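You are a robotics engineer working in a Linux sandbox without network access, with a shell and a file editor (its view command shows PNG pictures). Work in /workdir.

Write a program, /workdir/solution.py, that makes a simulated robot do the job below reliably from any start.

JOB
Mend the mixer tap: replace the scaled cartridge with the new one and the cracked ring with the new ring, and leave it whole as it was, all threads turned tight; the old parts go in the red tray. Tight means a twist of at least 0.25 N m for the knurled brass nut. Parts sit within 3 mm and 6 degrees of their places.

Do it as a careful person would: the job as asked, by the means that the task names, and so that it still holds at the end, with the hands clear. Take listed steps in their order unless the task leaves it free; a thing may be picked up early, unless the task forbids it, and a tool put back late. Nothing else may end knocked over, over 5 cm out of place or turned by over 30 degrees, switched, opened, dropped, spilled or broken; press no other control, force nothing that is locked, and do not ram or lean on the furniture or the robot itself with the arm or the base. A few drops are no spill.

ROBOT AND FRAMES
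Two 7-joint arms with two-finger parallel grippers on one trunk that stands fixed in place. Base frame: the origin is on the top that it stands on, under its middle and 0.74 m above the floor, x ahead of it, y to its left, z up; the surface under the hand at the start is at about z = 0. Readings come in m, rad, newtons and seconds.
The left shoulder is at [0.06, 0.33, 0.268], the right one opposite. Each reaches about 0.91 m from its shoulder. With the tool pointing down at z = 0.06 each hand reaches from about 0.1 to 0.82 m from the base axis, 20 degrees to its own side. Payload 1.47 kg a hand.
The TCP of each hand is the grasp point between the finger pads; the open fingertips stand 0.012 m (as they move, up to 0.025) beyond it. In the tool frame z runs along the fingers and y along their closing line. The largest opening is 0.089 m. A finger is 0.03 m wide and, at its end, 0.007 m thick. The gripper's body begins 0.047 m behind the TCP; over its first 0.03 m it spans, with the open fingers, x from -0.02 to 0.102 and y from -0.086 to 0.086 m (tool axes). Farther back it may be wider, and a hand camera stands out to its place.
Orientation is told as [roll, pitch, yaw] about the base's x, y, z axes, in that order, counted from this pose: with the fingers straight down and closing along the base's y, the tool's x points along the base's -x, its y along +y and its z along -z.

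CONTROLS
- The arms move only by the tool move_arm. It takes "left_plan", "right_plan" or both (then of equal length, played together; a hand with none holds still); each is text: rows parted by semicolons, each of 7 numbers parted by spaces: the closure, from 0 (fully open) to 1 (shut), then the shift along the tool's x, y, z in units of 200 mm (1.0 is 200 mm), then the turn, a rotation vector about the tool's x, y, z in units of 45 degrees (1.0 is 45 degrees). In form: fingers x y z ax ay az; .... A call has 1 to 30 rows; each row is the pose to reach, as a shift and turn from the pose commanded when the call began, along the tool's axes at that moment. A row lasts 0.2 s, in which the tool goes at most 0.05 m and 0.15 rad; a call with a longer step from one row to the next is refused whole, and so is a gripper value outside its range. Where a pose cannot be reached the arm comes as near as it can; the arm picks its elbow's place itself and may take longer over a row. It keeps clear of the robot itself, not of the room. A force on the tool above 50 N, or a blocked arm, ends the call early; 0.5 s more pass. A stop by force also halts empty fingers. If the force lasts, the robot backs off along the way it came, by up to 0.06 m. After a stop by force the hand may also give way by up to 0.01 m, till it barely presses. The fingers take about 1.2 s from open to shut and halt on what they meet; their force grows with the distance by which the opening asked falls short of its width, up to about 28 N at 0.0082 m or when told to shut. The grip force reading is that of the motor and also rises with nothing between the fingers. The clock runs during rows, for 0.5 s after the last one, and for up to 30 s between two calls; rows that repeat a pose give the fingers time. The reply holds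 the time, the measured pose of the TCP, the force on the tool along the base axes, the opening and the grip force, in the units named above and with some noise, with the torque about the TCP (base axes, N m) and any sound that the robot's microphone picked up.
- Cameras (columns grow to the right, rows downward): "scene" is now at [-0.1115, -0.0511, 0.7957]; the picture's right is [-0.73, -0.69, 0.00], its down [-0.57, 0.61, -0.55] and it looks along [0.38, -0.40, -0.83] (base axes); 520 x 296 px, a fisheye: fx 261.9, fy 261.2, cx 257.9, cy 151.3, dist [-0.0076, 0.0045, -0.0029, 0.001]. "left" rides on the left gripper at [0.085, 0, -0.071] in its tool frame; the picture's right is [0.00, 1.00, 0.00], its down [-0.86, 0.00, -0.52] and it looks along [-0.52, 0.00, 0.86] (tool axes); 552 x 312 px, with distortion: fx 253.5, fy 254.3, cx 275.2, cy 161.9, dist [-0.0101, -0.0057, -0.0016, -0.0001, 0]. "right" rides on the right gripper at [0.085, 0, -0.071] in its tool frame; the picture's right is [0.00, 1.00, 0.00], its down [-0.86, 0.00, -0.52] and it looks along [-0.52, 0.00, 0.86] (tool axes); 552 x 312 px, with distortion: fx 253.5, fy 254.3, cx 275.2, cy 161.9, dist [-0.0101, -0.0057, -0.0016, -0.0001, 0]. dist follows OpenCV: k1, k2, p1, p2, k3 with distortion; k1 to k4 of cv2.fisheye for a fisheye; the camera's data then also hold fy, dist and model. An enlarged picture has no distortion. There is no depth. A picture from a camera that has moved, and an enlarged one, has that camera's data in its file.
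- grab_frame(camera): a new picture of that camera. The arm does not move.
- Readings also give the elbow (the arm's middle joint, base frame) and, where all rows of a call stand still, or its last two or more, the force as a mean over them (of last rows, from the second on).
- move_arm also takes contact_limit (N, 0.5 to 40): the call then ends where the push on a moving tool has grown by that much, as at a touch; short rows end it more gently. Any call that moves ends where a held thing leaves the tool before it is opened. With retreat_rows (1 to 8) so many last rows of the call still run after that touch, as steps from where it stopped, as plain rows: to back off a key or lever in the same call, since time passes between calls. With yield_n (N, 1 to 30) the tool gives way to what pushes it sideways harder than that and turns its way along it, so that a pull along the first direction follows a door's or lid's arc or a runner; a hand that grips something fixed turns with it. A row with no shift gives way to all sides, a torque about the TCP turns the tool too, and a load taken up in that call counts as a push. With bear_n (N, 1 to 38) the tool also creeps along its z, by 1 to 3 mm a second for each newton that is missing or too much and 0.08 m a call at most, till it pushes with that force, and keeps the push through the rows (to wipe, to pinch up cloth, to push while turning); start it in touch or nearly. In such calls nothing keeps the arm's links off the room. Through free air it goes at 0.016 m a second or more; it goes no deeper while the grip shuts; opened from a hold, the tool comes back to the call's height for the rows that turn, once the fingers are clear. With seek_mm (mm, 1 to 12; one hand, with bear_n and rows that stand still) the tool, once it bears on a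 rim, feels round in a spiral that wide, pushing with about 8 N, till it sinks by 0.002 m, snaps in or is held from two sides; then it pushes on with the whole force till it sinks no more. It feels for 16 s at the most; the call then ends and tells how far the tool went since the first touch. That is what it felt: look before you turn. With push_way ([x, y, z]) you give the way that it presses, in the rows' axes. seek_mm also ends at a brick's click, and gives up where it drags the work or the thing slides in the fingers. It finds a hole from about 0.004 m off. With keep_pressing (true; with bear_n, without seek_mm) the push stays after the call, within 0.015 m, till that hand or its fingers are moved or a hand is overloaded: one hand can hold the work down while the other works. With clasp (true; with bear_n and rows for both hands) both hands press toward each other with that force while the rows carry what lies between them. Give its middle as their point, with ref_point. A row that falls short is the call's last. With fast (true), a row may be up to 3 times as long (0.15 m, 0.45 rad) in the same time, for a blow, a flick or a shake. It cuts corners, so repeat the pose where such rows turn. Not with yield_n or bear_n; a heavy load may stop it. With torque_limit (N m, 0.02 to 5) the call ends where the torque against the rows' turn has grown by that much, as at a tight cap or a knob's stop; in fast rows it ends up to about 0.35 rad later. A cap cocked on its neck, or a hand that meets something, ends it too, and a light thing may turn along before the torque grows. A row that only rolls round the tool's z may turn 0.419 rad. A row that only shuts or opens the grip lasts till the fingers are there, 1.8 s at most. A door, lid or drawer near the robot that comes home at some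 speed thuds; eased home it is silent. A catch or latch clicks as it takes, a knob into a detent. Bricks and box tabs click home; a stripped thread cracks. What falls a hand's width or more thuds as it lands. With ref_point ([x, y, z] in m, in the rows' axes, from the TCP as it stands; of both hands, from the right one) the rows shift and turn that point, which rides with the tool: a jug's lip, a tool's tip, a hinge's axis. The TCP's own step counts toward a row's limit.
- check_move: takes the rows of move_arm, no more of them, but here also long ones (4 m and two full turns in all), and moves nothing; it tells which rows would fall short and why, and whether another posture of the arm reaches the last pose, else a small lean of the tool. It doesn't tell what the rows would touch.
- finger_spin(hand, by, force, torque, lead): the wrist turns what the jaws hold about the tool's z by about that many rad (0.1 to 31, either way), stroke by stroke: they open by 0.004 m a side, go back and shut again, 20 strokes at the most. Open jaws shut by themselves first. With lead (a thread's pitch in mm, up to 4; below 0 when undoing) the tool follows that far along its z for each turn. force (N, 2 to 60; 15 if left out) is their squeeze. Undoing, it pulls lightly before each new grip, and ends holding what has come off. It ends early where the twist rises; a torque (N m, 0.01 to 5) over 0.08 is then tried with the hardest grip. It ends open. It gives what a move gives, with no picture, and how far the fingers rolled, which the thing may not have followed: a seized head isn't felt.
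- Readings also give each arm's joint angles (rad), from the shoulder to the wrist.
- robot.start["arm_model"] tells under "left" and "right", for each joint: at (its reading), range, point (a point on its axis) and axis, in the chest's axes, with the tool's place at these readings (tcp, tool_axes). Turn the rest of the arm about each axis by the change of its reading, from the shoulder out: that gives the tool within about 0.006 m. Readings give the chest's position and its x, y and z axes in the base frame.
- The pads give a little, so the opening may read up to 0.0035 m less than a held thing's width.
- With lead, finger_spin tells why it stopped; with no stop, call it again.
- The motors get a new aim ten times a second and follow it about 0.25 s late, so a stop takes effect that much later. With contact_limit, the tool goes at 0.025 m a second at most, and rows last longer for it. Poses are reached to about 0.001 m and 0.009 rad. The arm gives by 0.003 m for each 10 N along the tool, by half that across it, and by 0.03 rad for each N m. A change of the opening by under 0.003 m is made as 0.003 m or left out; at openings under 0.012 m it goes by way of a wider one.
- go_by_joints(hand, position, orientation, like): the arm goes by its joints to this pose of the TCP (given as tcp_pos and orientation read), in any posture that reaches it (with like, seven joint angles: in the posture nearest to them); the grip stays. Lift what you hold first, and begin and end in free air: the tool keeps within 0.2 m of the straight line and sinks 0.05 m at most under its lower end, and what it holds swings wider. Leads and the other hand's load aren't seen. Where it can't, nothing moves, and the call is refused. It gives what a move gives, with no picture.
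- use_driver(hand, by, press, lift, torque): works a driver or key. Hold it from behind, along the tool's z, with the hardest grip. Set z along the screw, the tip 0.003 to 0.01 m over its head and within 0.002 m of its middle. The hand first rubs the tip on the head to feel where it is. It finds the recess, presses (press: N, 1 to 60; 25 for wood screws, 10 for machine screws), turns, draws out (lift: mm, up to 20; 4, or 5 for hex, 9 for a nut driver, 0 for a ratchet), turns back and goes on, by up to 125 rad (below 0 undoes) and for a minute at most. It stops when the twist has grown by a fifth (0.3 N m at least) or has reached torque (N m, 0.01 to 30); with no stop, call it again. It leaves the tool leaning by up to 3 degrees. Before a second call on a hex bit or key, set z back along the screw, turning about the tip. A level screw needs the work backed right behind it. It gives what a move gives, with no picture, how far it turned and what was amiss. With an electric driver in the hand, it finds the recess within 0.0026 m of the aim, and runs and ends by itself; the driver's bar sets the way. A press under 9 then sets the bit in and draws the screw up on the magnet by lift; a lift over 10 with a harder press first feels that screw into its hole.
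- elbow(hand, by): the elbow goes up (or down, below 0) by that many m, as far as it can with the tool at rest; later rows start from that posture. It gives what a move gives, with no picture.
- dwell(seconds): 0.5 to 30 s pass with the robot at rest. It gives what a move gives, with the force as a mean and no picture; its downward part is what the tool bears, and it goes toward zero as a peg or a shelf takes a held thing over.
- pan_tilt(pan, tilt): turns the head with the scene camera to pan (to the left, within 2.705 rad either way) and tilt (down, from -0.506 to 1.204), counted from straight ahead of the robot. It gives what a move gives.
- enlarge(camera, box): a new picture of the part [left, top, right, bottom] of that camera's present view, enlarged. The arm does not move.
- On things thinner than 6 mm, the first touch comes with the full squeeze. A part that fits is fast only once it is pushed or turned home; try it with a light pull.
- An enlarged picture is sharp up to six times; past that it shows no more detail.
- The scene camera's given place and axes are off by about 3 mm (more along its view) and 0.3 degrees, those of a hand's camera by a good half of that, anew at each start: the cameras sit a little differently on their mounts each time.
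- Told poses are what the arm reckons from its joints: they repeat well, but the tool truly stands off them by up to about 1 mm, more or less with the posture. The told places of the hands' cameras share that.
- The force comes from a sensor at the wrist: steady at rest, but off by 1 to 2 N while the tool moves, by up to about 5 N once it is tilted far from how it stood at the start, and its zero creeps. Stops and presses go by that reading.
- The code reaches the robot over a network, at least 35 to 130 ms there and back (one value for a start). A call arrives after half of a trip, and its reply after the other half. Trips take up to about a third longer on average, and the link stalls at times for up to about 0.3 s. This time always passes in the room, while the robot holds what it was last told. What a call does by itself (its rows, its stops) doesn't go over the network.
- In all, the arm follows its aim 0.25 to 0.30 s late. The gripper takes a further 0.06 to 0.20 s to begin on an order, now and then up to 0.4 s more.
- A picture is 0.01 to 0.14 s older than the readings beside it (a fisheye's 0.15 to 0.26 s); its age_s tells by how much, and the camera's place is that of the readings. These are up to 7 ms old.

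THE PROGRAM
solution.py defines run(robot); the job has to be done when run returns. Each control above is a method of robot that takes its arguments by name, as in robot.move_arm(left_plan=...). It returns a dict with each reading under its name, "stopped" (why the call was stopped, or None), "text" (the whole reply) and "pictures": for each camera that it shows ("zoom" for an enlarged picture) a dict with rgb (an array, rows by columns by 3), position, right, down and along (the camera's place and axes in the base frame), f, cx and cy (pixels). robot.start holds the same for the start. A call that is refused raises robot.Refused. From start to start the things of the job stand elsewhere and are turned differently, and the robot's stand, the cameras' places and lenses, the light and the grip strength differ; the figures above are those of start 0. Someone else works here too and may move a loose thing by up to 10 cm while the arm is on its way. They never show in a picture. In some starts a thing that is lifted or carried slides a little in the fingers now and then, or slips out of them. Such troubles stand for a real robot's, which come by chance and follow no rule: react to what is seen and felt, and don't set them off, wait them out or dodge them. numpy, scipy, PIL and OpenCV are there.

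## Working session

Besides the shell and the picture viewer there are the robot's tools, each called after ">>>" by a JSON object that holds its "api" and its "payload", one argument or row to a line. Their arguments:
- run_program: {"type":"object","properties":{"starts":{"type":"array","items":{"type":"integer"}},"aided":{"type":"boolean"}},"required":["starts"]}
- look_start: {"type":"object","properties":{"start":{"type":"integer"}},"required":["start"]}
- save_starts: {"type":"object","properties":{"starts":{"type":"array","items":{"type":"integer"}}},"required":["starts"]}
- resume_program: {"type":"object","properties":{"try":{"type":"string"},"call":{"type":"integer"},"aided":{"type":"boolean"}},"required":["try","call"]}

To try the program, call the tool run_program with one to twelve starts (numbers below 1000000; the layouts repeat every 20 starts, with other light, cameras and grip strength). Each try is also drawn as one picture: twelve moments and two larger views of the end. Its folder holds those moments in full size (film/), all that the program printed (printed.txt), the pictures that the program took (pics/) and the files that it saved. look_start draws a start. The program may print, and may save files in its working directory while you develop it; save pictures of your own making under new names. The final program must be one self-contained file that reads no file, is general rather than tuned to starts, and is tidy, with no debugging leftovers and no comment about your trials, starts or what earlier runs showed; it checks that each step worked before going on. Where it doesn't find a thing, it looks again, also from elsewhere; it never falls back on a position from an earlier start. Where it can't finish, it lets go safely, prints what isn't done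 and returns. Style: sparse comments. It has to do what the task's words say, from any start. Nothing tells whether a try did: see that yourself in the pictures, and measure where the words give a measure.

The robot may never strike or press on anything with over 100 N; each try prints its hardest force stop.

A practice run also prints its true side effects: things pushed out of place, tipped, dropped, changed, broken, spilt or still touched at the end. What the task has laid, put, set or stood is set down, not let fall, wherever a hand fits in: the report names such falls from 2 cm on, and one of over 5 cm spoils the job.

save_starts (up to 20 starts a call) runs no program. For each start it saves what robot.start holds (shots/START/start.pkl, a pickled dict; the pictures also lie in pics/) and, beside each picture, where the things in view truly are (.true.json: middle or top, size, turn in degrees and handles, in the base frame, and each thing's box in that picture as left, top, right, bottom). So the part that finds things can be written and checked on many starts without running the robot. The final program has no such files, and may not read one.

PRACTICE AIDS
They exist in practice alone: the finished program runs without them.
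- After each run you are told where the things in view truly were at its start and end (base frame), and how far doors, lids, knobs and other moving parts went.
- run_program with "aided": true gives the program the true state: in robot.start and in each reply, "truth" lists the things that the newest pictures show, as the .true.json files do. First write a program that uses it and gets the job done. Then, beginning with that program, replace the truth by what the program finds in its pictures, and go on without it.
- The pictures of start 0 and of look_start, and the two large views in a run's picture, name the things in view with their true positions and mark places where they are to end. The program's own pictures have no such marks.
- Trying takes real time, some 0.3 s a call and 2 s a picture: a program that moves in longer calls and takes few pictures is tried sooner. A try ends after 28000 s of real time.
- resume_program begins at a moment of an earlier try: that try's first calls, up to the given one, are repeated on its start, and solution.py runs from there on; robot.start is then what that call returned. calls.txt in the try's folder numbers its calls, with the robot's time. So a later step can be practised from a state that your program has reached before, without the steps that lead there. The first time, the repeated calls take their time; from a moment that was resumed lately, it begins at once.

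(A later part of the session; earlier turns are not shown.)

```bash
cd /workdir && ls dev && wc -l dev/p?.py && cat dev/p1.py dev/p2.py
```

```text
L.sh
base.py
bias.py
cal.py
cal2.py
dat.py
dots.py
drift.py
dropper.py
e1.py
e2.py
e3.py
e4.py
e5.py
e6.py
e7.py
ed.py
fd.py
fin
jd.py
jd2.py
jd3.py
jd4.py
jd5.py
jd6.py
jd7.py
js.py
landed.py
lat.py
lg
mk
mont.py
near.py
p1.py
p2.py
p2_v5.py
p3.py
p3_v5.py
p4.py
p4_v1.py
p4_v2.py
p4_v3.py
p4_v4.py
p4_v5.py
p5.py
plan.py
shw.py
slides.py
spy.py
st.py
st2.py
sv.py
t1.py
t2.py
t3.py
t4.py
t5.py
t6.py
t7.py
t8.py
vis.py
x.py
x1.py
x2.py
  300 dev/p1.py
  271 dev/p2.py
  163 dev/p3.py
  794 dev/p4.py
   12 dev/p5.py
 1540 total
"""Mends the mixer tap: strips it, swaps the cartridge and the ring, and builds it up again."""
from contextlib import suppress
from dataclasses import dataclass
from itertools import combinations, product
from typing import Callable

import cv2
import numpy as np
from scipy import ndimage as ndi
from scipy.optimize import least_squares
from scipy.spatial.transform import Rotation

PI = np.pi
DOWN = np.diag([-1.0, 1.0, -1.0])
FULL_GAP = 0.0889
DOTS = 0.024


class Trouble(Exception):
    """The job cannot go on."""


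class Miss(Trouble):
    """A step did not work, and may be tried again."""


class Slipped(Miss):
    """The held part has left the fingers."""


# ---------------------------------------------------------------- geometry

def unit(angle):
    return np.array([np.cos(angle), np.sin(angle)])


def bearing(v):
    return np.arctan2(v[1], v[0])


def wrap(angle):
    return (angle + PI) % (2 * PI) - PI


def about_z(angle):
    return Rotation.from_euler("z", angle).as_matrix()


def turned(xy, angle):
    return about_z(angle)[:2, :2] @ xy


def whole(angle, sides):
    """The angle rounded to whole steps of a shape with so many sides."""
    return round(angle * sides / (2 * PI)) * 2 * PI / sides


def pointing_down(yaw, pitch=0.0):
    return Rotation.from_euler("yz", [pitch, yaw]).as_matrix() @ DOWN


def yaw_of(R):
    return np.arctan2(-R[0, 1], R[1, 1])


def grid(*axes):
    return np.stack(np.meshgrid(*axes, indexing="ij"), -1)


def steps(half, step):
    n = np.ceil(half / step - 1e-9)
    return np.arange(-n, n + 1) * step


# ---------------------------------------------------------------- pictures

class View:
    """A picture of a hand camera; `fix` corrects the camera's shift and turn on its mount."""

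    def __init__(self, picture, fix=np.zeros(6)):
        self.picture = picture
        axes = np.array([picture["right"], picture["down"], picture["along"]], float).T
        self.place = np.array(picture["position"], float) + axes @ fix[:3]
        self.axes = axes @ Rotation.from_rotvec(fix[3:]).as_matrix()
        self.f = np.array([picture["f"], picture.get("fy", picture["f"])])
        self.middle = np.array([picture["cx"], picture["cy"]])
        self.dist = np.array(picture.get("dist", np.zeros(5)), float)
        self._edges = None

    def distort(self, q):
        k1, k2, p1, p2, k3 = self.dist
        if not self.dist.any():
            return q
        x, y = q[..., 0], q[..., 1]
        r = np.minimum(x * x + y * y, 2.5)
        gain = 1 + r * (k1 + r * (k2 + r * k3))
        return np.stack([x * gain + 2 * p1 * x * y + p2 * (r + 2 * x * x),
                         y * gain + 2 * p2 * x * y + p1 * (r + 2 * y * y)], -1)

    def pixel(self, points):
        q = (np.asarray(points) - self.place) @ self.axes
        return self.distort(q[..., :2] / np.maximum(q[..., 2:], 1e-3)) * self.f + self.middle

    def point(self, pixel, z):
        """Where the pixel's ray meets the level z."""
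        seen = (np.asarray(pixel, float) - self.middle) / self.f
        q = seen.copy()
        for _ in range(4):
            q += seen - self.distort(q)
        ray = self.axes @ [*q, 1]
        return (self.place + ray * (z - self.place[2]) / ray[2])[:2]

    def sample(self, image, points):
        uv = self.pixel(points).astype(np.float32)
        inside = ((uv > 0) & (uv < np.array(image.shape[1::-1]) - 1)).all(-1)
        return cv2.remap(image, uv[..., 0], uv[..., 1], cv2.INTER_LINEAR), inside

    def level(self, image, xy, z):
        return self.sample(image, np.dstack([xy, np.full(xy.shape[:2], z)]))

    def log_rgb(self, blur):
        return cv2.GaussianBlur(np.log(self.picture["rgb"].astype(np.float32) + 20), (0, 0), blur)

    def fingers(self):
        """The pixels that the open fingers may cover."""
        rows, columns = self.picture["rgb"].shape[:2]
        q = (grid(np.arange(rows), np.arange(columns))[..., ::-1] - self.middle) / self.f
        x, y = np.abs(q[..., 0]), q[..., 1]
        return (y > 0.14) & (x > 0.33) & (x < 0.42 + y)

    def field(self, blur):
        """Edges, spread by the blur, as vectors of twice the gradient's angle, about 1 long where clear."""
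        if self._edges is None:
            image = self.log_rgb(1.1)
            gx, gy = cv2.Sobel(image, -1, 1, 0), cv2.Sobel(image, -1, 0, 1)
            xx, yy, xy = (gx * gx).sum(2), (gy * gy).sum(2), (gx * gy).sum(2)
            power = xx + yy
            ridge = (power / (cv2.dilate(power, np.ones((3, 3))) + 1e-9)) ** 1.5
            weight = ridge / (power + 6 * np.median(power) + 1e-4)
            self._edges = np.dstack([xx - yy, 2 * xy]) * weight[..., None]
        return 1.25 * blur * cv2.GaussianBlur(self._edges, (0, 0), blur)


# Outlines are rows of a point (m) and a tangent, drawn in mm from the middle of a part's foot
# for a camera at `eye` in the part's frame.

def arc(r, z, middle=0.0, half=180, centre=(0, 0), squash=1.0):
    t = middle + np.radians(np.linspace(-half, half, max(5, int(half * r / 25))))
    points = np.c_[centre[0] + r * np.cos(t), centre[1] + squash * r * np.sin(t), 0 * t + z]
    return np.c_[points / 1000, -np.sin(t), squash * np.cos(t), 0 * t]


def line(a, b):
    way = np.subtract(b, a)
    points = np.linspace(a, b, max(4, int(np.linalg.norm(way) / 0.8)))
    return np.c_[points / 1000, np.tile(way / np.linalg.norm(way), (len(points), 1))]


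def flanks(r, z0, z1, eye):
    spread = np.arccos(min(1.0, r / np.hypot(*eye[:2])))
    feet = [r * unit(bearing(eye) + side * spread) for side in (-1, 1)]
    return np.vstack([line([*foot, z0], [*foot, z1]) for foot in feet])


def block(x0, x1, y0, y1, z0, z1, eye):
    corners = np.array([[x0, y0], [x1, y0], [x1, y1], [x0, y1]])
    lines = []
    for a, b in zip(corners, np.roll(corners, -1, 0)):
        lines.append(line([*a, z1], [*b, z1]))
        outward = unit(bearing(b - a) - PI / 2)
        if outward @ unit(bearing(eye[:2] - a)) > 0.25:
            lines += [line([*a, z0], [*b, z0]), line([*a, z0], [*a, z1]), line([*b, z0], [*b, z1])]
    return np.vstack(lines)


def lever_outline(eye):
    dots = [arc(5.65, 24, centre=(0, y), squash=0.485) for y in (-3.25, 3.25)]
    return np.vstack(2 * dots + [arc(19, 0, bearing(eye), 60), flanks(19, 2, 18, eye)])


def cover_outline(eye):
    return np.vstack([arc(9, 36), arc(9, 36), arc(27, 0, bearing(eye), 55), flanks(27, 2, 22, eye)])


def nut_outline(eye):
    near = bearing(eye)
    return np.vstack([arc(11, 26), arc(11, 26), arc(22.75, 25.6, near + PI, 110),
                      arc(23, 0.5, near, 55)])


def ring_outline(eye):
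    near = bearing(eye)
    return np.vstack([arc(17, 8), arc(11.45, 8), arc(10.5, 7.05), arc(17, 0, near, 55)])


def neck_outline(eye):
    near = bearing(eye)
    return np.vstack([arc(9, 44, near, 70), arc(10, 43, near, 130), arc(10, 34, near, 80),
                      arc(14.4, 34, near, 130)])


def barrel_outline(eye):
    return np.vstack([neck_outline(eye), flanks(15, 3, 32, eye), arc(15, 1.5, bearing(eye), 60)])


def shoulder_outline(eye):
    return np.vstack([arc(15, 33), arc(10, 43)])


def keys_outline(eye):
    lug = block(-3, 3, -18.3, -15, 23, 28.7, eye)
    return np.vstack([block(-4.5, 4.5, -4.5, 4.5, 44, 65.8, eye), lug, lug])


def stem_outline(eye):
    return np.vstack([neck_outline(eye), keys_outline(eye)])


def cartridge_outline(eye):
    return np.vstack([barrel_outline(eye), keys_outline(eye)])


def collar_outline(eye):
    near = bearing(eye)
    cheeks = [line([x, -14.9, 0], [x, -18.4, 0]) for x in (-4.1, 4.1)]
    return np.vstack(3 * cheeks + [arc(16.65, 0, PI / 2, 165), arc(18, 0, PI / 2, 165)])


def plate_outline(eye):
    return block(-45, 125, -60, 60, 0, 16, eye)


def lathe(profile, eye):
    """Edges and flanks of a turned shape, given as (r, z) from its foot round to its top."""
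    (r, z), (dr, dz) = profile[:-1].T, np.diff(profile, axis=0).T
    seen = np.arccos(np.clip((r * dz + dr * (eye[2] - z)) / (dz * np.hypot(*eye[:2]) + 1e-9), -1, 1))
    halves = np.degrees(np.maximum(np.r_[0, seen], np.r_[seen, PI]))
    rows = [arc(*corner, bearing(eye), half) for corner, half in zip(profile, halves) if corner[0] and half]
    for a, b, half in zip(profile, profile[1:], seen):
        ways = [unit(bearing(eye) + side * half) for side in (-1, 1) if 0 < half < PI]
        rows += [line([*a[0] * way, a[1]], [*b[0] * way, b[1]]) for way in ways]
    return np.vstack(rows)


def resting(profile, tilt, handle=False):
    """The outline of a turned shape whose top has tipped toward -x, from the floor under its middle."""
    profile, R = np.array(profile, float), Rotation.from_euler("y", -tilt).as_matrix()
    r, half = profile.max(0) * [1, 0.5]
    shift = [0, 0, r * abs(np.sin(tilt)) + half * abs(np.cos(tilt))] - half * R[:, 2]
    swung = about_z(PI / 2 * abs(np.sin(tilt)) + 0.16 * np.sin(tilt))
    bar = [line(swung @ [18, y, z], swung @ [89, y, z + 5]) for y in (-7, 7) for z in (14, 21.5) if handle]

    def outline(eye):
        rows = np.vstack([lathe(profile, (eye - shift) @ R), *bar])
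        return np.c_[rows[:, :3] @ R.T + shift / 1000, rows[:, 3:] @ R.T]
    return outline


def support(view, field, outline, yaw, places):
    """How well edges bear out the outline at each of the places, from 0 to about 0.7."""
    R = about_z(yaw)
    points, middle = outline[:, :3] @ R.T, places.mean(0)
    way = view.pixel(points + middle + 1e-4 * outline[:, 3:] @ R.T) - view.pixel(points + middle)
    along = unit(2 * bearing(way.T)).T
    scores = []
    for some in np.array_split(places, 1 + len(places) // 2000):
        found, inside = view.sample(field, some[:, None] + points)
        scores.append(-((found * along).sum(-1) * inside).mean(1))
    return np.concatenate(scores)


@dataclass(eq=False)
class Pose:
    place: np.ndarray
    yaw: float = 0.0
    score: float = 0.0
    tilt: float = 0.0

    @property
    def xy(self):
        return self.place[:2]


def fit(view, draw, guess, span, turn=0.0, step=0.0006):
    """The best pose of an outline within `span` and `turn` of the guess, coarse to fine."""
    place, yaw, span = np.array(guess.place, float), guess.yaw, np.array(span, float)
    pixels = view.f[0] / np.linalg.norm(place - view.place)
    lever = max(0.012, 0.6 * np.abs(draw(1000 * (view.place - place))[:, :2]).max())
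    while True:
        field = view.field(max(0.7, 0.5 * step * pixels))
        places = place + grid(*[steps(half, step) for half in span]).reshape(-1, 3)
        yaws, every = yaw + steps(turn, step / lever), max(1, int(step / 0.0008))
        scores = np.array([support(view, field, draw(1000 * (view.place - place) @ about_z(y))[::every], y, places)
                           for y in yaws])
        i, j = np.unravel_index(scores.argmax(), scores.shape)
        place, yaw = places[j], yaws[i]
        if step < 1e-4:
            return Pose(place, yaw, scores[i, j], guess.tilt)
        span, turn = np.minimum(span, 2.2 * step), min(turn, 1.5 * step / lever)
        step /= 2.6


def peaks(scores, places, count, apart):
    """The numbers of the best places that lie at least `apart` from each other."""
    scores, places, found = scores.ravel().copy(), places.reshape(scores.size, -1), []
    for _ in range(count):
        k = scores.argmax()
        found.append(k)
        scores[np.linalg.norm(places - places[k], axis=1) < apart] = -np.inf
    return found


def all_round(view, field, outline, yaw, places):
    """The support of the weaker two of an outline's four sides: a single straight edge gets none."""
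    points, way = outline[:, :3], outline[:, 3:]
    sight = (places.mean(0) - view.place) @ about_z(yaw)
    normal = np.cross(way, sight)
    normal *= np.sign((normal * (points - points.mean(0))).sum(1))[:, None]
    side = np.round(bearing(normal.T) / (PI / 2)) % 4
    scores = [support(view, field, outline[side == k], yaw, places) for k in np.unique(side)]
    return np.sort(scores, 0)[:2].mean(0)


def scan(view, profile, tilt, places):
    """The likeliest poses of a turned shape among the places, in a whole picture."""
    field = view.field(0.9)
    draw, yaws = resting(profile, tilt), np.linspace(0, 2 * PI, 1 + int(31 * abs(np.sin(tilt))), endpoint=False)
    tiles = np.unique(places[:, :2] // 0.08, axis=0, return_inverse=True)[1].ravel()
    scores = np.zeros((len(yaws), len(places)))
    for tile in (tiles == k for k in range(tiles.max() + 1)):
        eye = 1000 * (view.place - places[tile].mean(0))
        scores[:, tile] = [all_round(view, field, draw(eye @ about_z(yaw))[::3], yaw, places[tile]) for yaw in yaws]
    return [Pose(places[k], yaws[scores[:, k].argmax()], scores[:, k].max(), tilt)
            for k in peaks(scores.max(0), places, 3, 0.025)]


def judge(view, profile, guess, reach, handle):
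    """A guess of scan, refined and scored in a close-up."""
    turn = PI if handle else 0.25 * bool(guess.tilt % PI)
    pose = fit(view, resting(profile, guess.tilt, handle), guess, (reach, reach, 0), turn, step=0.0015)
    outline = resting(profile, pose.tilt)(1000 * (view.place - pose.place) @ about_z(pose.yaw))
    pose.score = all_round(view, view.field(1.2), outline, pose.yaw, pose.place[None])[0]
    return pose


def shows_bore(view, profile, guess):
    """Whether the hole in the top of a turned shape that lies on its side is at the end where the guess has it."""
    (r, top), radius = profile[-1], max(profile)[0]
    bore = arc(r, -top / 2, centre=(radius, 0))[:, [2, 1, 0, 5, 4, 3]]
    pose = judge(view, profile, guess, 0.004, False)
    return support(view, view.field(2.5), bore, pose.yaw, pose.place[None])[0] > 0.13


def tints(view, blur):
    """Log colour of a whole picture with the table's cast taken out."""
    image = view.log_rgb(blur)
    image -= image.mean(2, keepdims=True)
    return image - np.median(image[:len(image) * 6 // 10].reshape(-1, 3), 0)


def dot_hints(view, z, count):
    """Places at the level z where a red spot lies beside a blue one."""
    r, g, b = np.moveaxis(tints(view, 0.7), 2, 0)
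    red, blue = [c - ndi.median_filter(c, 15)
                 for c in (r - (g + b) / 2, b - (r + g) / 2)]
    near = np.ones((7, 7), np.uint8)
    score = cv2.GaussianBlur(np.minimum(cv2.dilate(red, near), cv2.dilate(blue, near)), (0, 0), 1.5)
    pixels = grid(*map(np.arange, score.shape))[..., ::-1].reshape(-1, 2)
    return [view.point(pixels[k], z) for k in peaks(score, pixels, count, 15) if score.flat[k] > 0.1]


def find_dots(view, guess, reach):
    """The lever's pose from the red and the blue dot on its top, or None."""
    cell, z = 0.0002, guess.place[2] + DOTS
    xy = guess.xy + grid(steps(reach, cell), steps(reach, cell))
    image, inside = view.level(view.picture["rgb"].astype(np.float32), xy, z)
    if inside.mean() < 0.1:
        return None
    image = cv2.GaussianBlur(image, (0, 0), 1)
    image /= np.median(image[inside] / (image[inside].mean(1, keepdims=True) + 1), 0) + 1e-3
    r, g, b = np.moveaxis(image, 2, 0)
    spots = []
    for strength in (r - np.maximum(g, b), b - np.maximum(r, g)):
        strength = strength * inside
        nearby = ndi.maximum_filter(ndi.uniform_filter(strength, 11), 31)
        labels, count = ndi.label(ndi.binary_fill_holes(strength > np.maximum(0.45 * nearby, 12)))
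        areas = np.bincount(labels.ravel()) * cell ** 2
        depths = ndi.mean(strength / (image.max(2) + 1), labels, range(count + 1))
        spots.append([xy[labels == k] for k in np.argsort(-depths) if 32e-6 < areas[k] < 62e-6 and depths[k] > 0.1])
    for red, blue in product(*spots):
        across = red.mean(0) - blue.mean(0)
        spread, axes = np.linalg.eigh(np.cov(red.T) + np.cov(blue.T))
        along = axes[:, 1] @ unit(bearing(across) - PI / 2)
        if 0.0054 < np.linalg.norm(across) < 0.0076 and abs(along) > 0.97 and spread[1] > 2.5 * spread[0]:
            middle = (red.mean(0) + blue.mean(0)) / 2
            return Pose(np.r_[middle, guess.place[2]], bearing(axes[:, 1] * along), 1.0)
    return None


def lug_yaw(view, foot):
    """The new cartridge's yaw from the blue that stands out beyond its barrel, or None."""
    yaws = np.radians(np.arange(0, 360, 2))
    ways, eye = unit(yaws - PI / 2).T, view.place - foot
    shares = (eye[2] - np.linspace(0, 0.034, 9)) / (eye[2] - 0.027)
    rays = eye[:2] + np.multiply.outer(shares, 0.0173 * ways - eye[:2])
    beyond = np.linalg.norm(rays, axis=-1).min(0) > 0.016
    image = view.log_rgb(1.5)
    blue = view.level(image[..., 2] - image[..., 0], foot[:2] + 0.0173 * ways[None], foot[2] + 0.027)[0][0]
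    lug = beyond & (blue > np.median(blue[beyond]) + 0.25)
    middle = unit(yaws[lug]).sum(1)
    return bearing(middle) if 6 <= lug.sum() <= 20 and np.linalg.norm(middle) > 0.9 * lug.sum() else None


# ---------------------------------------------------------------- the table

CELL = 0.004
CELLS = grid(np.arange(-0.1, 0.72, CELL), np.arange(-0.96, 0.72, CELL))
TRAY = np.array([0.08, 0.06])
TRAY_FLOOR = 0.004
PLATE = 0.016


def local(pose, xy):
    return (xy - pose.xy) @ about_z(pose.yaw)[:2, :2]


def outside(pose, xy, half, shift=(0, 0)):
    """How far points lie outside a rectangle that rides on the pose; below 0 within it."""
    return (np.abs(local(pose, xy) - shift) - half).max(-1)


def from_above(views, feature, z):
    """Each cell's least value among the views that show it; NaN where none does."""
    least = np.full(CELLS.shape[:2], np.nan, np.float32)
    for view in views:
        image = feature(view).astype(np.float32)
        fingers = ndi.binary_dilation(view.fingers(), iterations=6)
        image[fingers] = np.nan
        values, inside = view.level(image, CELLS, z)
        least = np.fmin(least, np.where(inside, values, np.nan))
    return least


def redness(view):
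    r, g, b = np.moveaxis(tints(view, 1), 2, 0)
    return np.clip((r - np.maximum(g, b) - 0.15) / 0.2, 0, 1)


def warmth(view):
    r, g, b = np.moveaxis(tints(view, 1.5), 2, 0)
    return np.clip(((r + g) / 2 - b) / 0.1, -0.6, 1.3) * (np.abs(r - g) < 0.15)


def busyness(view):
    image = view.log_rgb(1)
    slope = np.sqrt((cv2.Sobel(image, -1, 1, 0) ** 2 + cv2.Sobel(image, -1, 0, 1) ** 2).mean(2)) / 8
    sharp = (slope > max(0.022, 3.5 * np.median(slope))).astype(np.uint8)
    return cv2.morphologyEx(sharp, cv2.MORPH_CLOSE, cv2.getStructuringElement(cv2.MORPH_ELLIPSE, (13, 13)))


def best_contrast(values, inner, outer, yaws, allowed=True):
    """The pose at which the seen values under `inner` exceed those under `outer` the most."""
    seen = np.isfinite(values).astype(np.float32)
    values = np.nan_to_num(values)
    offsets = grid(steps(0.25, CELL), steps(0.25, CELL))
    best = Pose(np.zeros(3), 0.0, -np.inf)
    for yaw in yaws:
        means, enough = [], allowed
        for region in (inner, outer):
            kernel = region(local(Pose(np.zeros(3), yaw), offsets)).astype(np.float32)
            kernel /= kernel.sum()
            total, share = [cv2.filter2D(a, -1, kernel, borderType=cv2.BORDER_CONSTANT)
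                            for a in (values, seen)]
            means.append(total / (0.9 * share + 0.1))
            enough = enough & (share > 0.45)
        scores = np.where(enough, means[0] - means[1], -np.inf)
        k = np.unravel_index(scores.argmax(), scores.shape)
        if scores[k] > best.score:
            best = Pose(np.r_[CELLS[k], 0], yaw, scores[k])
    return best


def find_tray(values, least):
    def band(a, b):
        return lambda q: np.abs((np.abs(q) - TRAY).max(-1) - (a + b) / 2) < (b - a) / 2
    tray = best_contrast(values, band(-0.022, 0), band(0, 0.016), np.radians(np.arange(0, 180, 4)))
    return tray if tray.score > least else None


def find_leaflet(values):
    """The middle of the leaflet's front edge, with yaw pointing to its back."""
    def strip(a, b):
        return lambda q: (q[..., 0] > a) & (q[..., 0] < b) & (np.abs(q[..., 1]) < 0.21)

    def around(q):
        beside = (np.abs(q[..., 0] - 0.01) < 0.03) & (np.abs(np.abs(q[..., 1]) - 0.235) < 0.025)
        return strip(-0.025, 0)(q) | beside

    edge = best_contrast(values, strip(0, 0.08), around, np.radians(np.arange(-30, 31, 2)),
                         CELLS[..., 0] < 0.64)
    return edge if edge.score > 0.6 else None


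class Table:
    """What stands on the table, as far as the hand has to keep clear of it."""

    def __init__(self, views, tap):
        self.tap = tap
        red, warm = from_above(views, redness, 0.02), from_above(views, warmth, 0.006)
        busy = from_above(views, busyness, 0)
        self.red_tray, self.parts_tray = find_tray(red, 0.6), find_tray(warm, 0.35)
        self.taken = np.isnan(busy) | (busy > 0.5)
        printed = np.where(ndi.binary_dilation(red > 0.3, iterations=5), 0 * busy, warm + busy)
        if self.parts_tray:
            printed[outside(self.parts_tray, CELLS, TRAY) < 0.01] = 0
        self.leaflet = find_leaflet(printed)

    def in_tray(self, xy):
        return np.any([outside(tray, xy, TRAY) < 0 for tray in (self.red_tray, self.parts_tray) if tray], 0)

    def floor(self, xy):
        return PLATE * (outside(self.tap, xy, (0.085, 0.06), (0.04, 0)) < 0) + TRAY_FLOOR * self.in_tray(xy)

    def before_leaflet(self, xy):
        return -local(self.leaflet, xy)[..., 0] if self.leaflet else 1 + 0 * xy[..., 0]

    def under_leaflet(self, xy, margin=0.0):
        return outside(self.leaflet, xy, (0.11, 0.23), (0.1, 0)) < margin if self.leaflet else xy[..., 0] > 1

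    def heights(self, parts, column):
        height = self.floor(CELLS)

        def raise_to(cells, z):
            np.maximum(height, np.where(cells, z, 0), out=height)

        for post, r in (((0.06, 0.33), 0.08), ((0.06, -0.33), 0.08), ((-0.05, 0), 0.1)):
            raise_to(np.linalg.norm(CELLS - post, axis=-1) < r, 0.5)
        for tray, rim in ((self.red_tray, 0.025), (self.parts_tray, 0.011)):
            if tray:
                raise_to(np.abs(outside(tray, CELLS, TRAY) + 0.002) < 0.005, rim)
        raise_to(self.under_leaflet(CELLS), np.minimum(0.27, 0.02 - 2 * self.before_leaflet(CELLS)))
        raise_to(outside(self.tap, CELLS, (0.09, 0.014), (0.085, 0)) < 0, 0.085)
        raise_to(np.linalg.norm(CELLS - self.tap.xy, axis=-1) < 0.029, column)
        for part in parts:
            for a, r in part.footprint:
                middle = part.pose.xy + a * unit(part.pose.yaw)
                raise_to(np.linalg.norm(CELLS - middle, axis=-1) < r, part.pose.place[2] + part.height)
        return height


def hand_discs(z, gap, pitch=0.0):
    """The hand from above as discs: ahead, to the left, radius, and how low they reach."""
    discs = [(0, 0, 0.05, 0.1), (0, 0, 0.07, 0.2), (0, 0, 0.08, 0.3)] if pitch else [(0, 0, 0.075, 0.1)]
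    discs += [(-0.07, 0, 0.04, 0.04)]
    for side in (-1, 1):
        discs += [(a, side * (gap / 2 + 0.005), 0.007, -0.022) for a in (-0.01, 0, 0.01)]
        discs += [(0, side * (gap / 2 + 0.014), 0.018, 0), (0, side * 0.05, 0.04, 0.03)]
    c, s = np.cos(pitch), np.sin(pitch)
    return [(c * ahead + s * back, left, r, z + c * back - s * ahead - r * abs(s)) for ahead, left, r, back in discs]


def room(height, discs, xy, yaws):
    """The least distance between the discs and anything as high as they, by yaw and place."""
    least = np.full((len(yaws), len(xy)), 0.06)
    for z in {disc[3] for disc in discs}:
        free = ndi.distance_transform_edt(height < max(z - 0.002, 0.006)) * CELL
        for ahead, left, r, _ in (disc for disc in discs if disc[3] == z):
            for k, yaw in enumerate(yaws):
                cell = (xy + ahead * unit(yaw) + left * unit(yaw + PI / 2) - CELLS[0, 0]) / CELL
                least[k] = np.minimum(least[k], ndi.map_coordinates(free, cell.T, order=1, mode="nearest") - r)
    return least
```

```bash
cd /workdir && cat dev/p3.py && sed -n 1,330p dev/p4.py
```

```text
# ---------------------------------------------------------------- the arms

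HOVER, CLEAR, CRUISE, HIGH = 0.115, 0.17, 0.2, 0.26


class Arm:
    def __init__(self, robot, hand):
        self.robot, self.hand = robot, hand
        self.side = 1 if hand == "left" else -1
        self.shoulder = np.array([0.06, 0.33 * self.side])
        self.closure = self.load = 0.0
        self.fix, self.calibrated = np.zeros(6), False
        self.take_over(robot.start)
        self.lens = robot.start["pictures"][hand]
        camera = View(self.lens)
        self.mount = self.R.T @ (camera.place - self.place), self.R.T @ camera.axes

    def take_over(self, reply):
        self.reply = reply
        self.place, self.R = self.tcp, self.axes

    def reading(self, name):
        return np.array(self.reply[f"{self.hand}_{name}"], float)

    @property
    def tcp(self):
        return self.reading("tcp_pos")

    @property
    def axes(self):
        return Rotation.from_euler("xyz", self.reading("orientation")).as_matrix() @ DOWN

    @property
    def yaw(self):
        return yaw_of(self.R)

    @property
    def gap(self):
        return float(self.reading("finger_gap"))

    @property
    def push(self):
        return self.reading("contact_force")[2]

    @property
    def twist(self):
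        return self.reading("moment")[2]

    def distance(self, xy):
        return np.linalg.norm(xy - self.shoulder, axis=-1)

    def azimuth(self, place):
        return bearing((np.asarray(place)[..., :2] - self.shoulder).T)

    def ease(self, xy, yaw):
        """How far the wrist stays from its end stop, where the camera faces the shoulder."""
        return np.abs(wrap(yaw - self.azimuth(xy)))

    def winding(self, place, yaw):
        """How far the wrist has to turn for the pose, without passing its end stop."""
        wound = PI + self.side * self.reading("joint angles")[6]
        wound += wrap(self.yaw - self.azimuth(self.place) - wound)
        return (yaw - self.azimuth(place)) % (2 * PI) - wound

    def go(self, *places, yaw=None, pitch=0.0, gap=None, step=0.045, rest=1, **options):
        """Moves in straight lines through the places; returns whether the move was stopped."""
        corners = np.array([self.place, *places], float)
        marks = np.cumsum(np.r_[0, np.linalg.norm(np.diff(corners, axis=0), axis=1) + 1e-6])
        share = np.linspace(0, 1, 300)
        path = np.array([np.interp(share * marks[-1], marks, axis) for axis in corners.T]).T
        turn, lean = 0 * share, np.zeros(3)
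        if yaw is not None:
            turn = share * self.winding(path[-1], yaw) + np.unwrap(self.azimuth(path)) - self.azimuth(path[0])
            rest_of_turn = self.R.T @ about_z(-turn[-1]) @ pointing_down(yaw, pitch)
            lean = Rotation.from_matrix(rest_of_turn).as_rotvec()
        if gap is not None:
            self.closure = float(np.clip(1 - gap / FULL_GAP, 0, 1))
        step = min(step, 0.025) if self.load else step
        angle = np.abs(np.diff(turn)) + np.linalg.norm(lean) * share[1]
        rows = np.cumsum(np.r_[0, np.maximum(marks[-1] * share[1] / step, angle / 0.135) + 1e-9])
        ends = np.r_[np.linspace(0, rows[-1], int(np.ceil(rows[-1])) + 1)[1:], np.full(rest, rows[-1])]
        poses = [(np.array([np.interp(end, rows, axis) for axis in path.T]),
                  about_z(np.interp(end, rows, turn)) @ self.R
                  @ Rotation.from_rotvec(np.interp(end, rows, share) * lean).as_matrix()) for end in ends]
        size = 30 if np.abs(turn).max() < 2.4 else 20
        return any(self.play(poses[k:k + size], options) for k in range(0, len(poses), size))

    def play(self, poses, options):
        rows = [[self.closure, *(self.R.T @ (place - self.place) / 0.2),
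                 *(Rotation.from_matrix(self.R.T @ R).as_rotvec() / (PI / 4))] for place, R in poses]
        plan = ";".join(" ".join(f"{value:.5f}" for value in row) for row in rows)
        self.reply = self.robot.move_arm(**{self.hand + "_plan": plan}, **options)
        self.place, self.R = poses[-1]
        short = "out of reach" in self.reply["text"]
        if short or self.reply["stopped"] or "bear_n" in options or "yield_n" in options:
            self.take_over(self.reply)
        elif np.linalg.norm(self.reading("contact_force")) < 2:
            slack = Rotation.from_matrix(self.R.T @ self.axes).as_rotvec()
            self.place = self.place + 0.4 * (self.tcp - self.place)
            self.R = self.R @ Rotation.from_rotvec(0.4 * slack).as_matrix()
        stopped = self.reply["stopped"] or ""
        parted = "left the tool" in stopped
        if self.load and (parted or self.gap < self.load - 0.005):
            raise Slipped("it slipped out of the fingers")
        if short:
            self.take_over(self.robot.elbow(hand=self.hand, by=0.2))
            raise Miss(f"the {self.hand} hand cannot reach {np.round(poses[-1][0], 2)}")
        if stopped and not options and not parted:
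            raise Miss(f"the {self.hand} hand was stopped on its way")
        return bool(stopped)

    def go_to_height(self, z, **options):
        return self.go([*self.place[:2], z], **options)

    def rise(self, by):
        z = self.tcp[2] + by
        if self.go_to_height(z, rest=0):
            self.go_to_height(z, rest=0)

    def back_off(self, by):
        """Draws the hand back along its fingers, then straight up."""
        away = self.place + self.R @ [0, 0, -by]
        self.go(away, [*away[:2], HIGH], step=0.02, rest=0)

    def aim(self, place, yaw):
        """Goes to the pose and takes out what the arm falls short of it."""
        self.go(place, yaw=yaw)
        if np.linalg.norm((self.tcp - place)[:2]) > 0.0006:
            self.go(place, yaw=yaw)

    def touch_down(self, z, force=4):
        return self.go_to_height(z, step=0.004, contact_limit=force)

    def set_gap(self, gap):
        self.load = 0.0
        self.go(gap=gap, rest=0)

    def spin(self, **options):
        self.load = 0.0
        self.take_over(self.robot.finger_spin(hand=self.hand, **options))
        self.closure = 1 - self.gap / FULL_GAP
        return self.reply["stopped"] or ""

    def frame(self):
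        return View(self.robot.grab_frame(camera=self.hand)["pictures"][self.hand], self.fix)

    def close_up(self, foot, radius, height):
        """An enlarged picture of an upright cylinder of space, or None if that is out of view."""
        right, down, along = (self.axes @ self.mount[1]).T
        whole = View(dict(self.lens, position=self.tcp + self.axes @ self.mount[0],
                          right=right, down=down, along=along), self.fix)
        rim = radius * unit(np.arange(12) * PI / 6).T
        pixels = whole.pixel([foot + [*xy, z] for xy in rim for z in (0, height)])
        size = self.lens["rgb"].shape[1::-1]
        low, high = np.clip(pixels.min(0), 0, size), np.clip(pixels.max(0), 0, size)
        if (high - low).min() < 8:
            return None
        half = np.maximum((high - low) / 2, 46)
        middle = np.clip((low + high) / 2, half, size - half)
        box = [int(v) for v in (*(middle - half), *(middle + half))]
        return View(self.robot.enlarge(camera=self.hand, box=box)["pictures"]["zoom"], self.fix)


# ---------------------------------------------------------------- the job

@dataclass(eq=False)
class Part:
    name: str
    outline: Callable
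    profile: tuple          # (r, z) in mm, from its foot round to its top
    tilts: dict             # how it may come to rest, in groups that look alike, and the score that shows it
    radius: float
    height: float
    width: float            # where the fingers take it
    hold: float             # the TCP's height over its foot in the grip
    crown: float            # where fingertips meet it from above, over its foot
    seat: float             # its foot's height in the tap ...
    entry: float            # ... where it may first meet the tap
    guided: float           # ... and from where the tap guides it
    push: float = 0.0       # the force that the grip can push it on with, if it is a push fit
    sides: int = 0          # how many ways the fingers can take it; 0 if round
    handle: tuple = ()
    pose: Pose = None       # where it stands when loose; a score of 0 means somewhere near there
    proud: float = 0.0      # how far over its seat it stands when in the tap

    @property
    def footprint(self):
        return [(0, self.radius), *self.handle]

    @property
    def opening(self):
        return self.width + (0.016 if self.height < 0.01 else 0.022)


LYING, LEANING = PI / 2, 0.4


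def lever():
    return Part("lever", lever_outline, ((5.5, 0), (19, 0), (17.2, 20.7), (0, 24)),
                {(0,): 0.5, (PI, LYING, -LYING): 0.24},
                radius=0.019, height=0.028, width=0.038, hold=0.028, crown=0.0215,
                seat=0.133, entry=0.144, guided=0.141, push=15, sides=2,
                handle=((0.035, 0.012), (0.055, 0.012), (0.078, 0.012)))


def cover():
    return Part("cover", cover_outline, ((24, 0), (26.8, 0), (26.4, 32.5), (9, 36)),
                {(0, PI): 0.28, (LYING,): 0.22, (LEANING, PI - LEANING): 0.25},
                radius=0.027, height=0.036, width=0.054, hold=0.032, crown=0.036,
                seat=0.095, entry=0.124, guided=0.105, push=8)


def nut():
    return Part("nut", nut_outline, ((20, 0), (23, 0), (23, 26), (11, 26)),
                {(0, PI): 0.42, (LYING,): 0.28, (LEANING, PI - LEANING): 0.33},
                radius=0.023, height=0.026, width=0.046, hold=0.028, crown=0.026,
                seat=0.098, entry=0.12, guided=0.108)


def ring(name):
    return Part(name, ring_outline, ((11, 0), (17, 0), (17, 8), (11, 8)), {(0,): 0.42, (LEANING,): 0.33},
                radius=0.017, height=0.008, width=0.034, hold=0.026, crown=0.008,
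                seat=0.112, entry=0.122, guided=0.116)


def cartridge(name):
    profile = (0, 0), (15, 0), (15, 34), (10, 34), (10, 44), (5.3, 44), (5.3, 66), (0, 66)
    return Part(name, cartridge_outline, profile, {(0,): 0.21, (LYING,): 0.25},
                radius=0.019, height=0.066, width=0.009, hold=0.071, crown=0.066,
                seat=0.078, entry=0.107, guided=0.102, push=30, sides=4)


ALL_YAWS = np.arange(24) * PI / 12
LOOKOUTS = ((0.42, 0.22, -0.36), (0.24, 0.14, -0.22), (0.33, 0.4, -0.55), (0.35, 0.1, -0.2))
COLLAR = 0.107
FINGERTIP = 0.025
SLANT, STEEP = 0.65, 0.95
TIGHT = 0.35


@dataclass(eq=False)
class Hold:
    """A way to take a fallen part."""
    place: np.ndarray
    yaw: float
    turn: float             # from the yaw at which the wrist can tip the part
    gap: float
    least: float            # the fingers' gap when they have it
    pitch: float = 0.0
    tips: bool = False


def holds(part, pose):
    """The ways to take a part as it rests, round its body or by its handle."""
    lying, inverted, handle = abs(pose.tilt) == LYING, pose.tilt == PI, pose.yaw + abs(pose.tilt)
    half = part.height / 2 if lying else part.radius
    for pitch, k in product((-SLANT, 0.0, SLANT), range(12)):
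        yaw, z = pose.yaw + k * PI / 6, 0.03 if pitch else 0.026
        if part.handle and inverted:
            k, z = (k + 3) % 6, z + 0.009
        turn = k * PI / 6 if part.handle or pose.tilt % PI else 0
        along_handle = part.handle and abs(np.sin(yaw - handle)) < 0.1
        if along_handle and not pitch:
            yield Hold(pose.place + [*0.06 * unit(handle), 0.026], yaw, turn, 0.04, 0.004)
        if along_handle or inverted or not part.handle:
            tips = not turn and (lying or inverted) and (pitch < 0 or lying and not (pitch or part.sides))
            place = pose.place + [*tips * np.sign(pitch) * (0.027 - half) * unit(yaw), z]
            gap = 0.02 + max(2 * part.radius, lying * part.height * abs(np.sin(turn)))
            yield Hold(place, yaw, turn, gap, 0.75 * min(2 * part.radius, part.height), pitch, tips)


class Job:
    def __init__(self, robot):
        self.robot, self.arms = robot, (Arm(robot, "left"), Arm(robot, "right"))
        self.lever, self.cover, self.nut = lever(), cover(), nut()
        self.old_ring, self.new_ring = ring("cracked ring"), ring("new ring")
        self.old_cartridge, self.new_cartridge = cartridge("scaled cartridge"), cartridge("new cartridge")
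        self.stack = [self.old_cartridge, self.old_ring, self.nut, self.cover, self.lever]
        self.parts = self.stack + [self.new_cartridge, self.new_ring]
        self.steps = [(step, part) for step, parts in (
            (self.find_spare, (self.new_ring, self.new_cartridge)),
            (self.put_aside, (self.lever, self.cover, self.nut)),
            (self.discard, (self.old_ring, self.old_cartridge)),
            (self.fit_on, (self.new_cartridge, self.new_ring, self.nut, self.cover, self.lever))) for part in parts]
        self.arm = self.table = self.held = self.grip = self.bias = None
        self.failed_at = []

    @property
    def tap(self):
        return self.table.tap

    def in_tap(self, part):
        return Pose(np.r_[self.tap.xy, part.seat + part.proud], self.tap.yaw)

    def summit(self):
        return max([COLLAR] + [part.seat + part.proud + part.height for part in self.stack])

    def standing(self):
        return [part for part in self.parts if part.pose and part.pose.score]

    def failures(self, xy):
        """How often the fingers have shut in vain at that place."""
        return sum(np.linalg.norm(xy - place) < 0.03 for place in self.failed_at)

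    def lose(self, part, xy):
        """Notes that the part has to be looked for, from that place on."""
        self.stack = [other for other in self.stack if other is not part]
        self.held, part.pose, part.proud = None, Pose(np.r_[xy, 0]), 0.0

    # ---- getting about

    def survey(self):
        """Looks straight down from both hands till the tap and the trays are found."""
        views, top = [], None
        for arm in self.arms:
            arm.go_to_height(0.43, rest=0)
        for k, (x, left, right) in enumerate(LOOKOUTS):
            for arm, y in zip(self.arms, (left, right)):
                arm.go([x, y, 0.43], yaw=PI, pitch=0.545)
                views.append(arm.frame())
                top = top or self.spot_lever(arm, views[-1], self.lever.seat)
            if k and top:
                self.table = Table(views, Pose(np.r_[top.xy, 0], top.yaw))
                if self.table.red_tray and self.table.parts_tray:
                    return
        if not (top and self.table.red_tray):
            raise Trouble("the tap or the red tray is not in sight")

    def heights(self, xy=None, but=None):
        at_tap = xy is not None and np.linalg.norm(xy - self.tap.xy) < 0.02
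        return self.table.heights([part for part in self.standing() if part is not but],
                                  0.097 if at_tap else self.summit())

    def strained(self, xy, yaw, pitch, margin=0.0):
        """Whether the pitched tool puts the wrist over the leaflet, too near a shoulder or too far from its own."""
        wrist = xy + 0.25 * np.sin(pitch) * np.moveaxis(unit(yaw), 0, -1)
        spare = np.min([self.table.before_leaflet(wrist), 0.61 - self.arm.distance(wrist),
                        *[arm.distance(wrist) - 0.27 for arm in self.arms]], 0)
        return (spare < margin) & (pitch != 0)

    def merit(self, xy, z, gap, yaws, but=None, pitch=0.0):
        """How well the hand fits in at each of the yaws; below 0 where it does not."""
        arm = self.arm
        clear = room(self.heights(xy, but), hand_discs(z, gap, pitch), xy[None], yaws)[:, 0]
        ease, turn = arm.ease(xy, yaws), np.abs([arm.winding(xy, yaw) for yaw in yaws])
        one, other = [self.table.in_tray(xy + gap / 2 * unit(yaws + side).T) for side in (PI / 2, -PI / 2)]
        unfit = (ease < 0.35) | self.strained(xy, yaws, pitch) | ((one != other) & (z < 0.055))
        return np.minimum(clear, 0.025) + 0.004 * np.minimum(ease, 1.2) - 0.0003 * turn - unfit

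    def best_yaw(self, xy, z, gap):
        return ALL_YAWS[self.merit(xy, z, gap, ALL_YAWS).argmax()]

    def free_place(self, discs, stances=((0, 0),)):
        """A place near the tap and a yaw with room for the discs, where the tool can be turned and pitched so."""
        arm, table, yaws = self.arm, self.table, ALL_YAWS[::2]
        places = CELLS[::3, ::3].reshape(-1, 2)
        places = places[(places[:, 0] > 0.16) & (table.before_leaflet(places) > -0.08) & (arm.distance(places) < 0.59)
                        & (np.minimum(*[other.distance(places) for other in self.arms]) > 0.25)
                        & (np.linalg.norm(places - self.tap.xy, axis=1) < 0.68)]
        height = np.maximum(self.heights(), 0.025 * (table.taken | (table.floor(CELLS) > 0)))
        merit = np.minimum(room(height, discs, places, yaws), 0.022)
        merit -= 0.03 * np.linalg.norm(places - self.tap.xy, axis=1)
        merit -= 0.0007 * np.abs([arm.winding(places, yaw) for yaw in yaws])
        for turn, pitch in stances:
            tool = yaws[:, None] + turn
            merit -= (arm.ease(places, tool) < 0.8) | self.strained(places, tool, pitch, 0.025)
        i, j = np.unravel_index(merit.argmax(), merit.shape)
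        return places[j], yaws[i]

    def open_air(self, xy):
        """The nearest place that the hand can cruise to: within reach, between the trunk and the leaflet."""
        arm, leaflet = self.arm, self.table.leaflet
        xy = np.maximum(xy, [0.19, -np.inf])
        xy = arm.shoulder + (xy - arm.shoulder) * np.clip(1, 0.21 / arm.distance(xy), 0.65 / arm.distance(xy))
        return xy + min(0, self.table.before_leaflet(xy)) * unit(leaflet.yaw) if leaflet else xy

    def travel(self, xy, z, yaw, gap=None, pitch=0.0):
        """Goes over the things on the table, round the arm's own post."""
        arm = self.arm
        here, hand = arm.place[:2], dict(yaw=yaw, pitch=pitch, gap=gap)
        if np.linalg.norm(xy - here) < 0.055 and abs(arm.winding(xy, yaw)) < 0.3:
            level = max(z, arm.place[2])
            arm.go([*here, level], [*xy, level], [*xy, z], rest=2, **hand)
            return
        a, b = self.open_air(here), self.open_air(xy)
        share = np.clip((arm.shoulder - a) @ (b - a) / ((b - a) @ (b - a) + 1e-9), 0, 1)
        level = max(CRUISE, self.summit() + 0.035)
        if arm.place[2] < level - 0.002:
            arm.go([*here, max(arm.place[2], CLEAR)], [*a, level], rest=0)
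        level = max(level, arm.place[2])
        arm.go([*a, level], [*self.open_air(a + share * (b - a)), level], [*b, level], rest=0, **hand)
        arm.go([*b, max(z, CRUISE)], [*xy, max(z, CLEAR)], [*xy, z], rest=2, **hand)

    def withdraw(self, arm):
        xy, z = arm.place[:2], arm.place[2]
        inward = arm.shoulder + min(0.6, arm.distance(xy)) * unit(arm.azimuth(xy))
        if z < 0.33:
            arm.go([*xy, max(z, CRUISE)], [*inward, 0.33], rest=0)
        arm.go([0.3, 0.52 * arm.side, 0.42], yaw=PI)

    def use_arm_for(self, *places):
        """Keeps the arm at work if it reaches the places with ease, else takes the nearer."""
        def stretch(arm):
            return max(arm.distance(xy) for xy in (self.tap.xy, *places))

        arm = self.arm if self.arm and stretch(self.arm) < 0.65 else min(self.arms, key=stretch)
        if arm is not self.arm:
            self.withdraw(next(other for other in self.arms if other is not arm))
            self.arm = arm
        if not arm.calibrated:
            self.calibrate()

    # ---- seeing and feeling

    def spot_lever(self, arm, view, z):
        for xy in dot_hints(view, z + DOTS, 3):
            guess = Pose(np.r_[xy, z])
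            near = arm.close_up(guess.place, 0.03, 0.03)
            pose = near and find_dots(near, guess, 0.03)
            if pose:
                return pose
        return None

    def measure(self, part, guess, reach, view=None):
        """The part's pose from a close-up, if it stands within `reach` of the guess; None is the bare tap."""
        radius, height = (part.radius, part.height) if part else (0.019, 0)
        view = view or self.arm.close_up(guess.place, radius + reach + 0.003, height)
        if view is None:
            return None
        if part is self.lever:
            return find_dots(view, guess, reach + 0.01)
        outline = collar_outline if not part else stem_outline if part.sides and part in self.stack else part.outline
        pose = fit(view, outline, guess, (reach, reach, 0), 0.15 if not part or part.sides else 0)
        return pose if pose.score > 0.11 + 4 * reach else None

    def tap_top(self):
        """The tap's topmost part and its pose; None stands for the collar."""
        if self.stack:
            return self.stack[-1], self.in_tap(self.stack[-1])
        return None, Pose(np.r_[self.tap.xy, COLLAR], self.tap.yaw)

    def sight_plate(self, reach):
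        """Finds the tap by its base plate; it may have been turned or pushed."""
        middle = self.tap.xy + 0.04 * unit(self.tap.yaw)
        yaw = self.best_yaw(middle, 0.25, FULL_GAP)
        self.travel(self.open_air(middle + 0.03 * unit(yaw)), 0.25, yaw, None if self.held else FULL_GAP)
        pose = fit(self.arm.frame(), plate_outline, self.tap, (reach, reach, 0), 0.5, step=0.003)
        if pose.score > 0.16:
            self.table.tap = pose

    def sight_tap(self, yaw):
        """Hovers by the tap, so that nothing held hides it, and finds its topmost part anew."""
        held = self.held
        z = self.summit() + (held.hold + 0.024 if held else 0.04)
        aside = np.array([0.03, 0.04 * bool(held.handle)] if held else [0, 0])
        for turn, reach in ((0, 0.007), (0, 0.02), (1.2, 0.01)):
            yaw += turn * np.sign(wrap(yaw - self.arm.azimuth(self.tap.xy)))
            if turn:
                self.sight_plate(0.11)
            self.travel(self.tap.xy + turned(aside, yaw), z, yaw, None if held else FULL_GAP)
            top, guess = self.tap_top()
            pose = self.measure(top, guess, reach)
            if pose and top and top.proud:
                return pose
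            if pose:
                keyed = not top or top is self.lever
                self.table.tap = Pose(np.r_[pose.xy, 0], pose.yaw if keyed else self.tap.yaw)
                return Pose(pose.place, self.tap.yaw, pose.score)
        if top and top.proud:
            return guess
        raise Miss("the tap does not look as it should")

    def sight_red_tray(self, yaw):
        tray = self.table.red_tray
        self.travel(self.open_air(tray.xy - 0.02 * unit(yaw)), CRUISE, yaw, None if self.held else FULL_GAP)
        self.table.red_tray = find_tray(from_above([self.arm.frame()], redness, 0.02), 0.6) or tray
        return self.table.red_tray

    def calibrate(self):
        """Finds the camera's true mounting from those views of the tap, taken all round it, that agree."""
        arm, sights = self.arm, []
        top, guess = self.tap_top()
        level = guess.place[2] + (DOTS if top is self.lever else top.crown if top else 0)
        turns = [0.6, 1.9, 3.2, 4.5, 5.7]
        if abs(arm.winding(self.tap.xy, arm.azimuth(self.tap.xy) + turns[0])) > PI:
            turns.reverse()
        for turn, z in zip(turns, (0.235, 0.2, 0.235, 0.2, 0.2)):
            self.travel(self.tap.xy, z, arm.azimuth(self.tap.xy) + turn, FULL_GAP)
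            view = arm.close_up(np.r_[self.tap.xy, level - 0.026], 0.042, 0.03)
            pose = view and self.measure(top, guess, 0.012, view)
            if pose:
```

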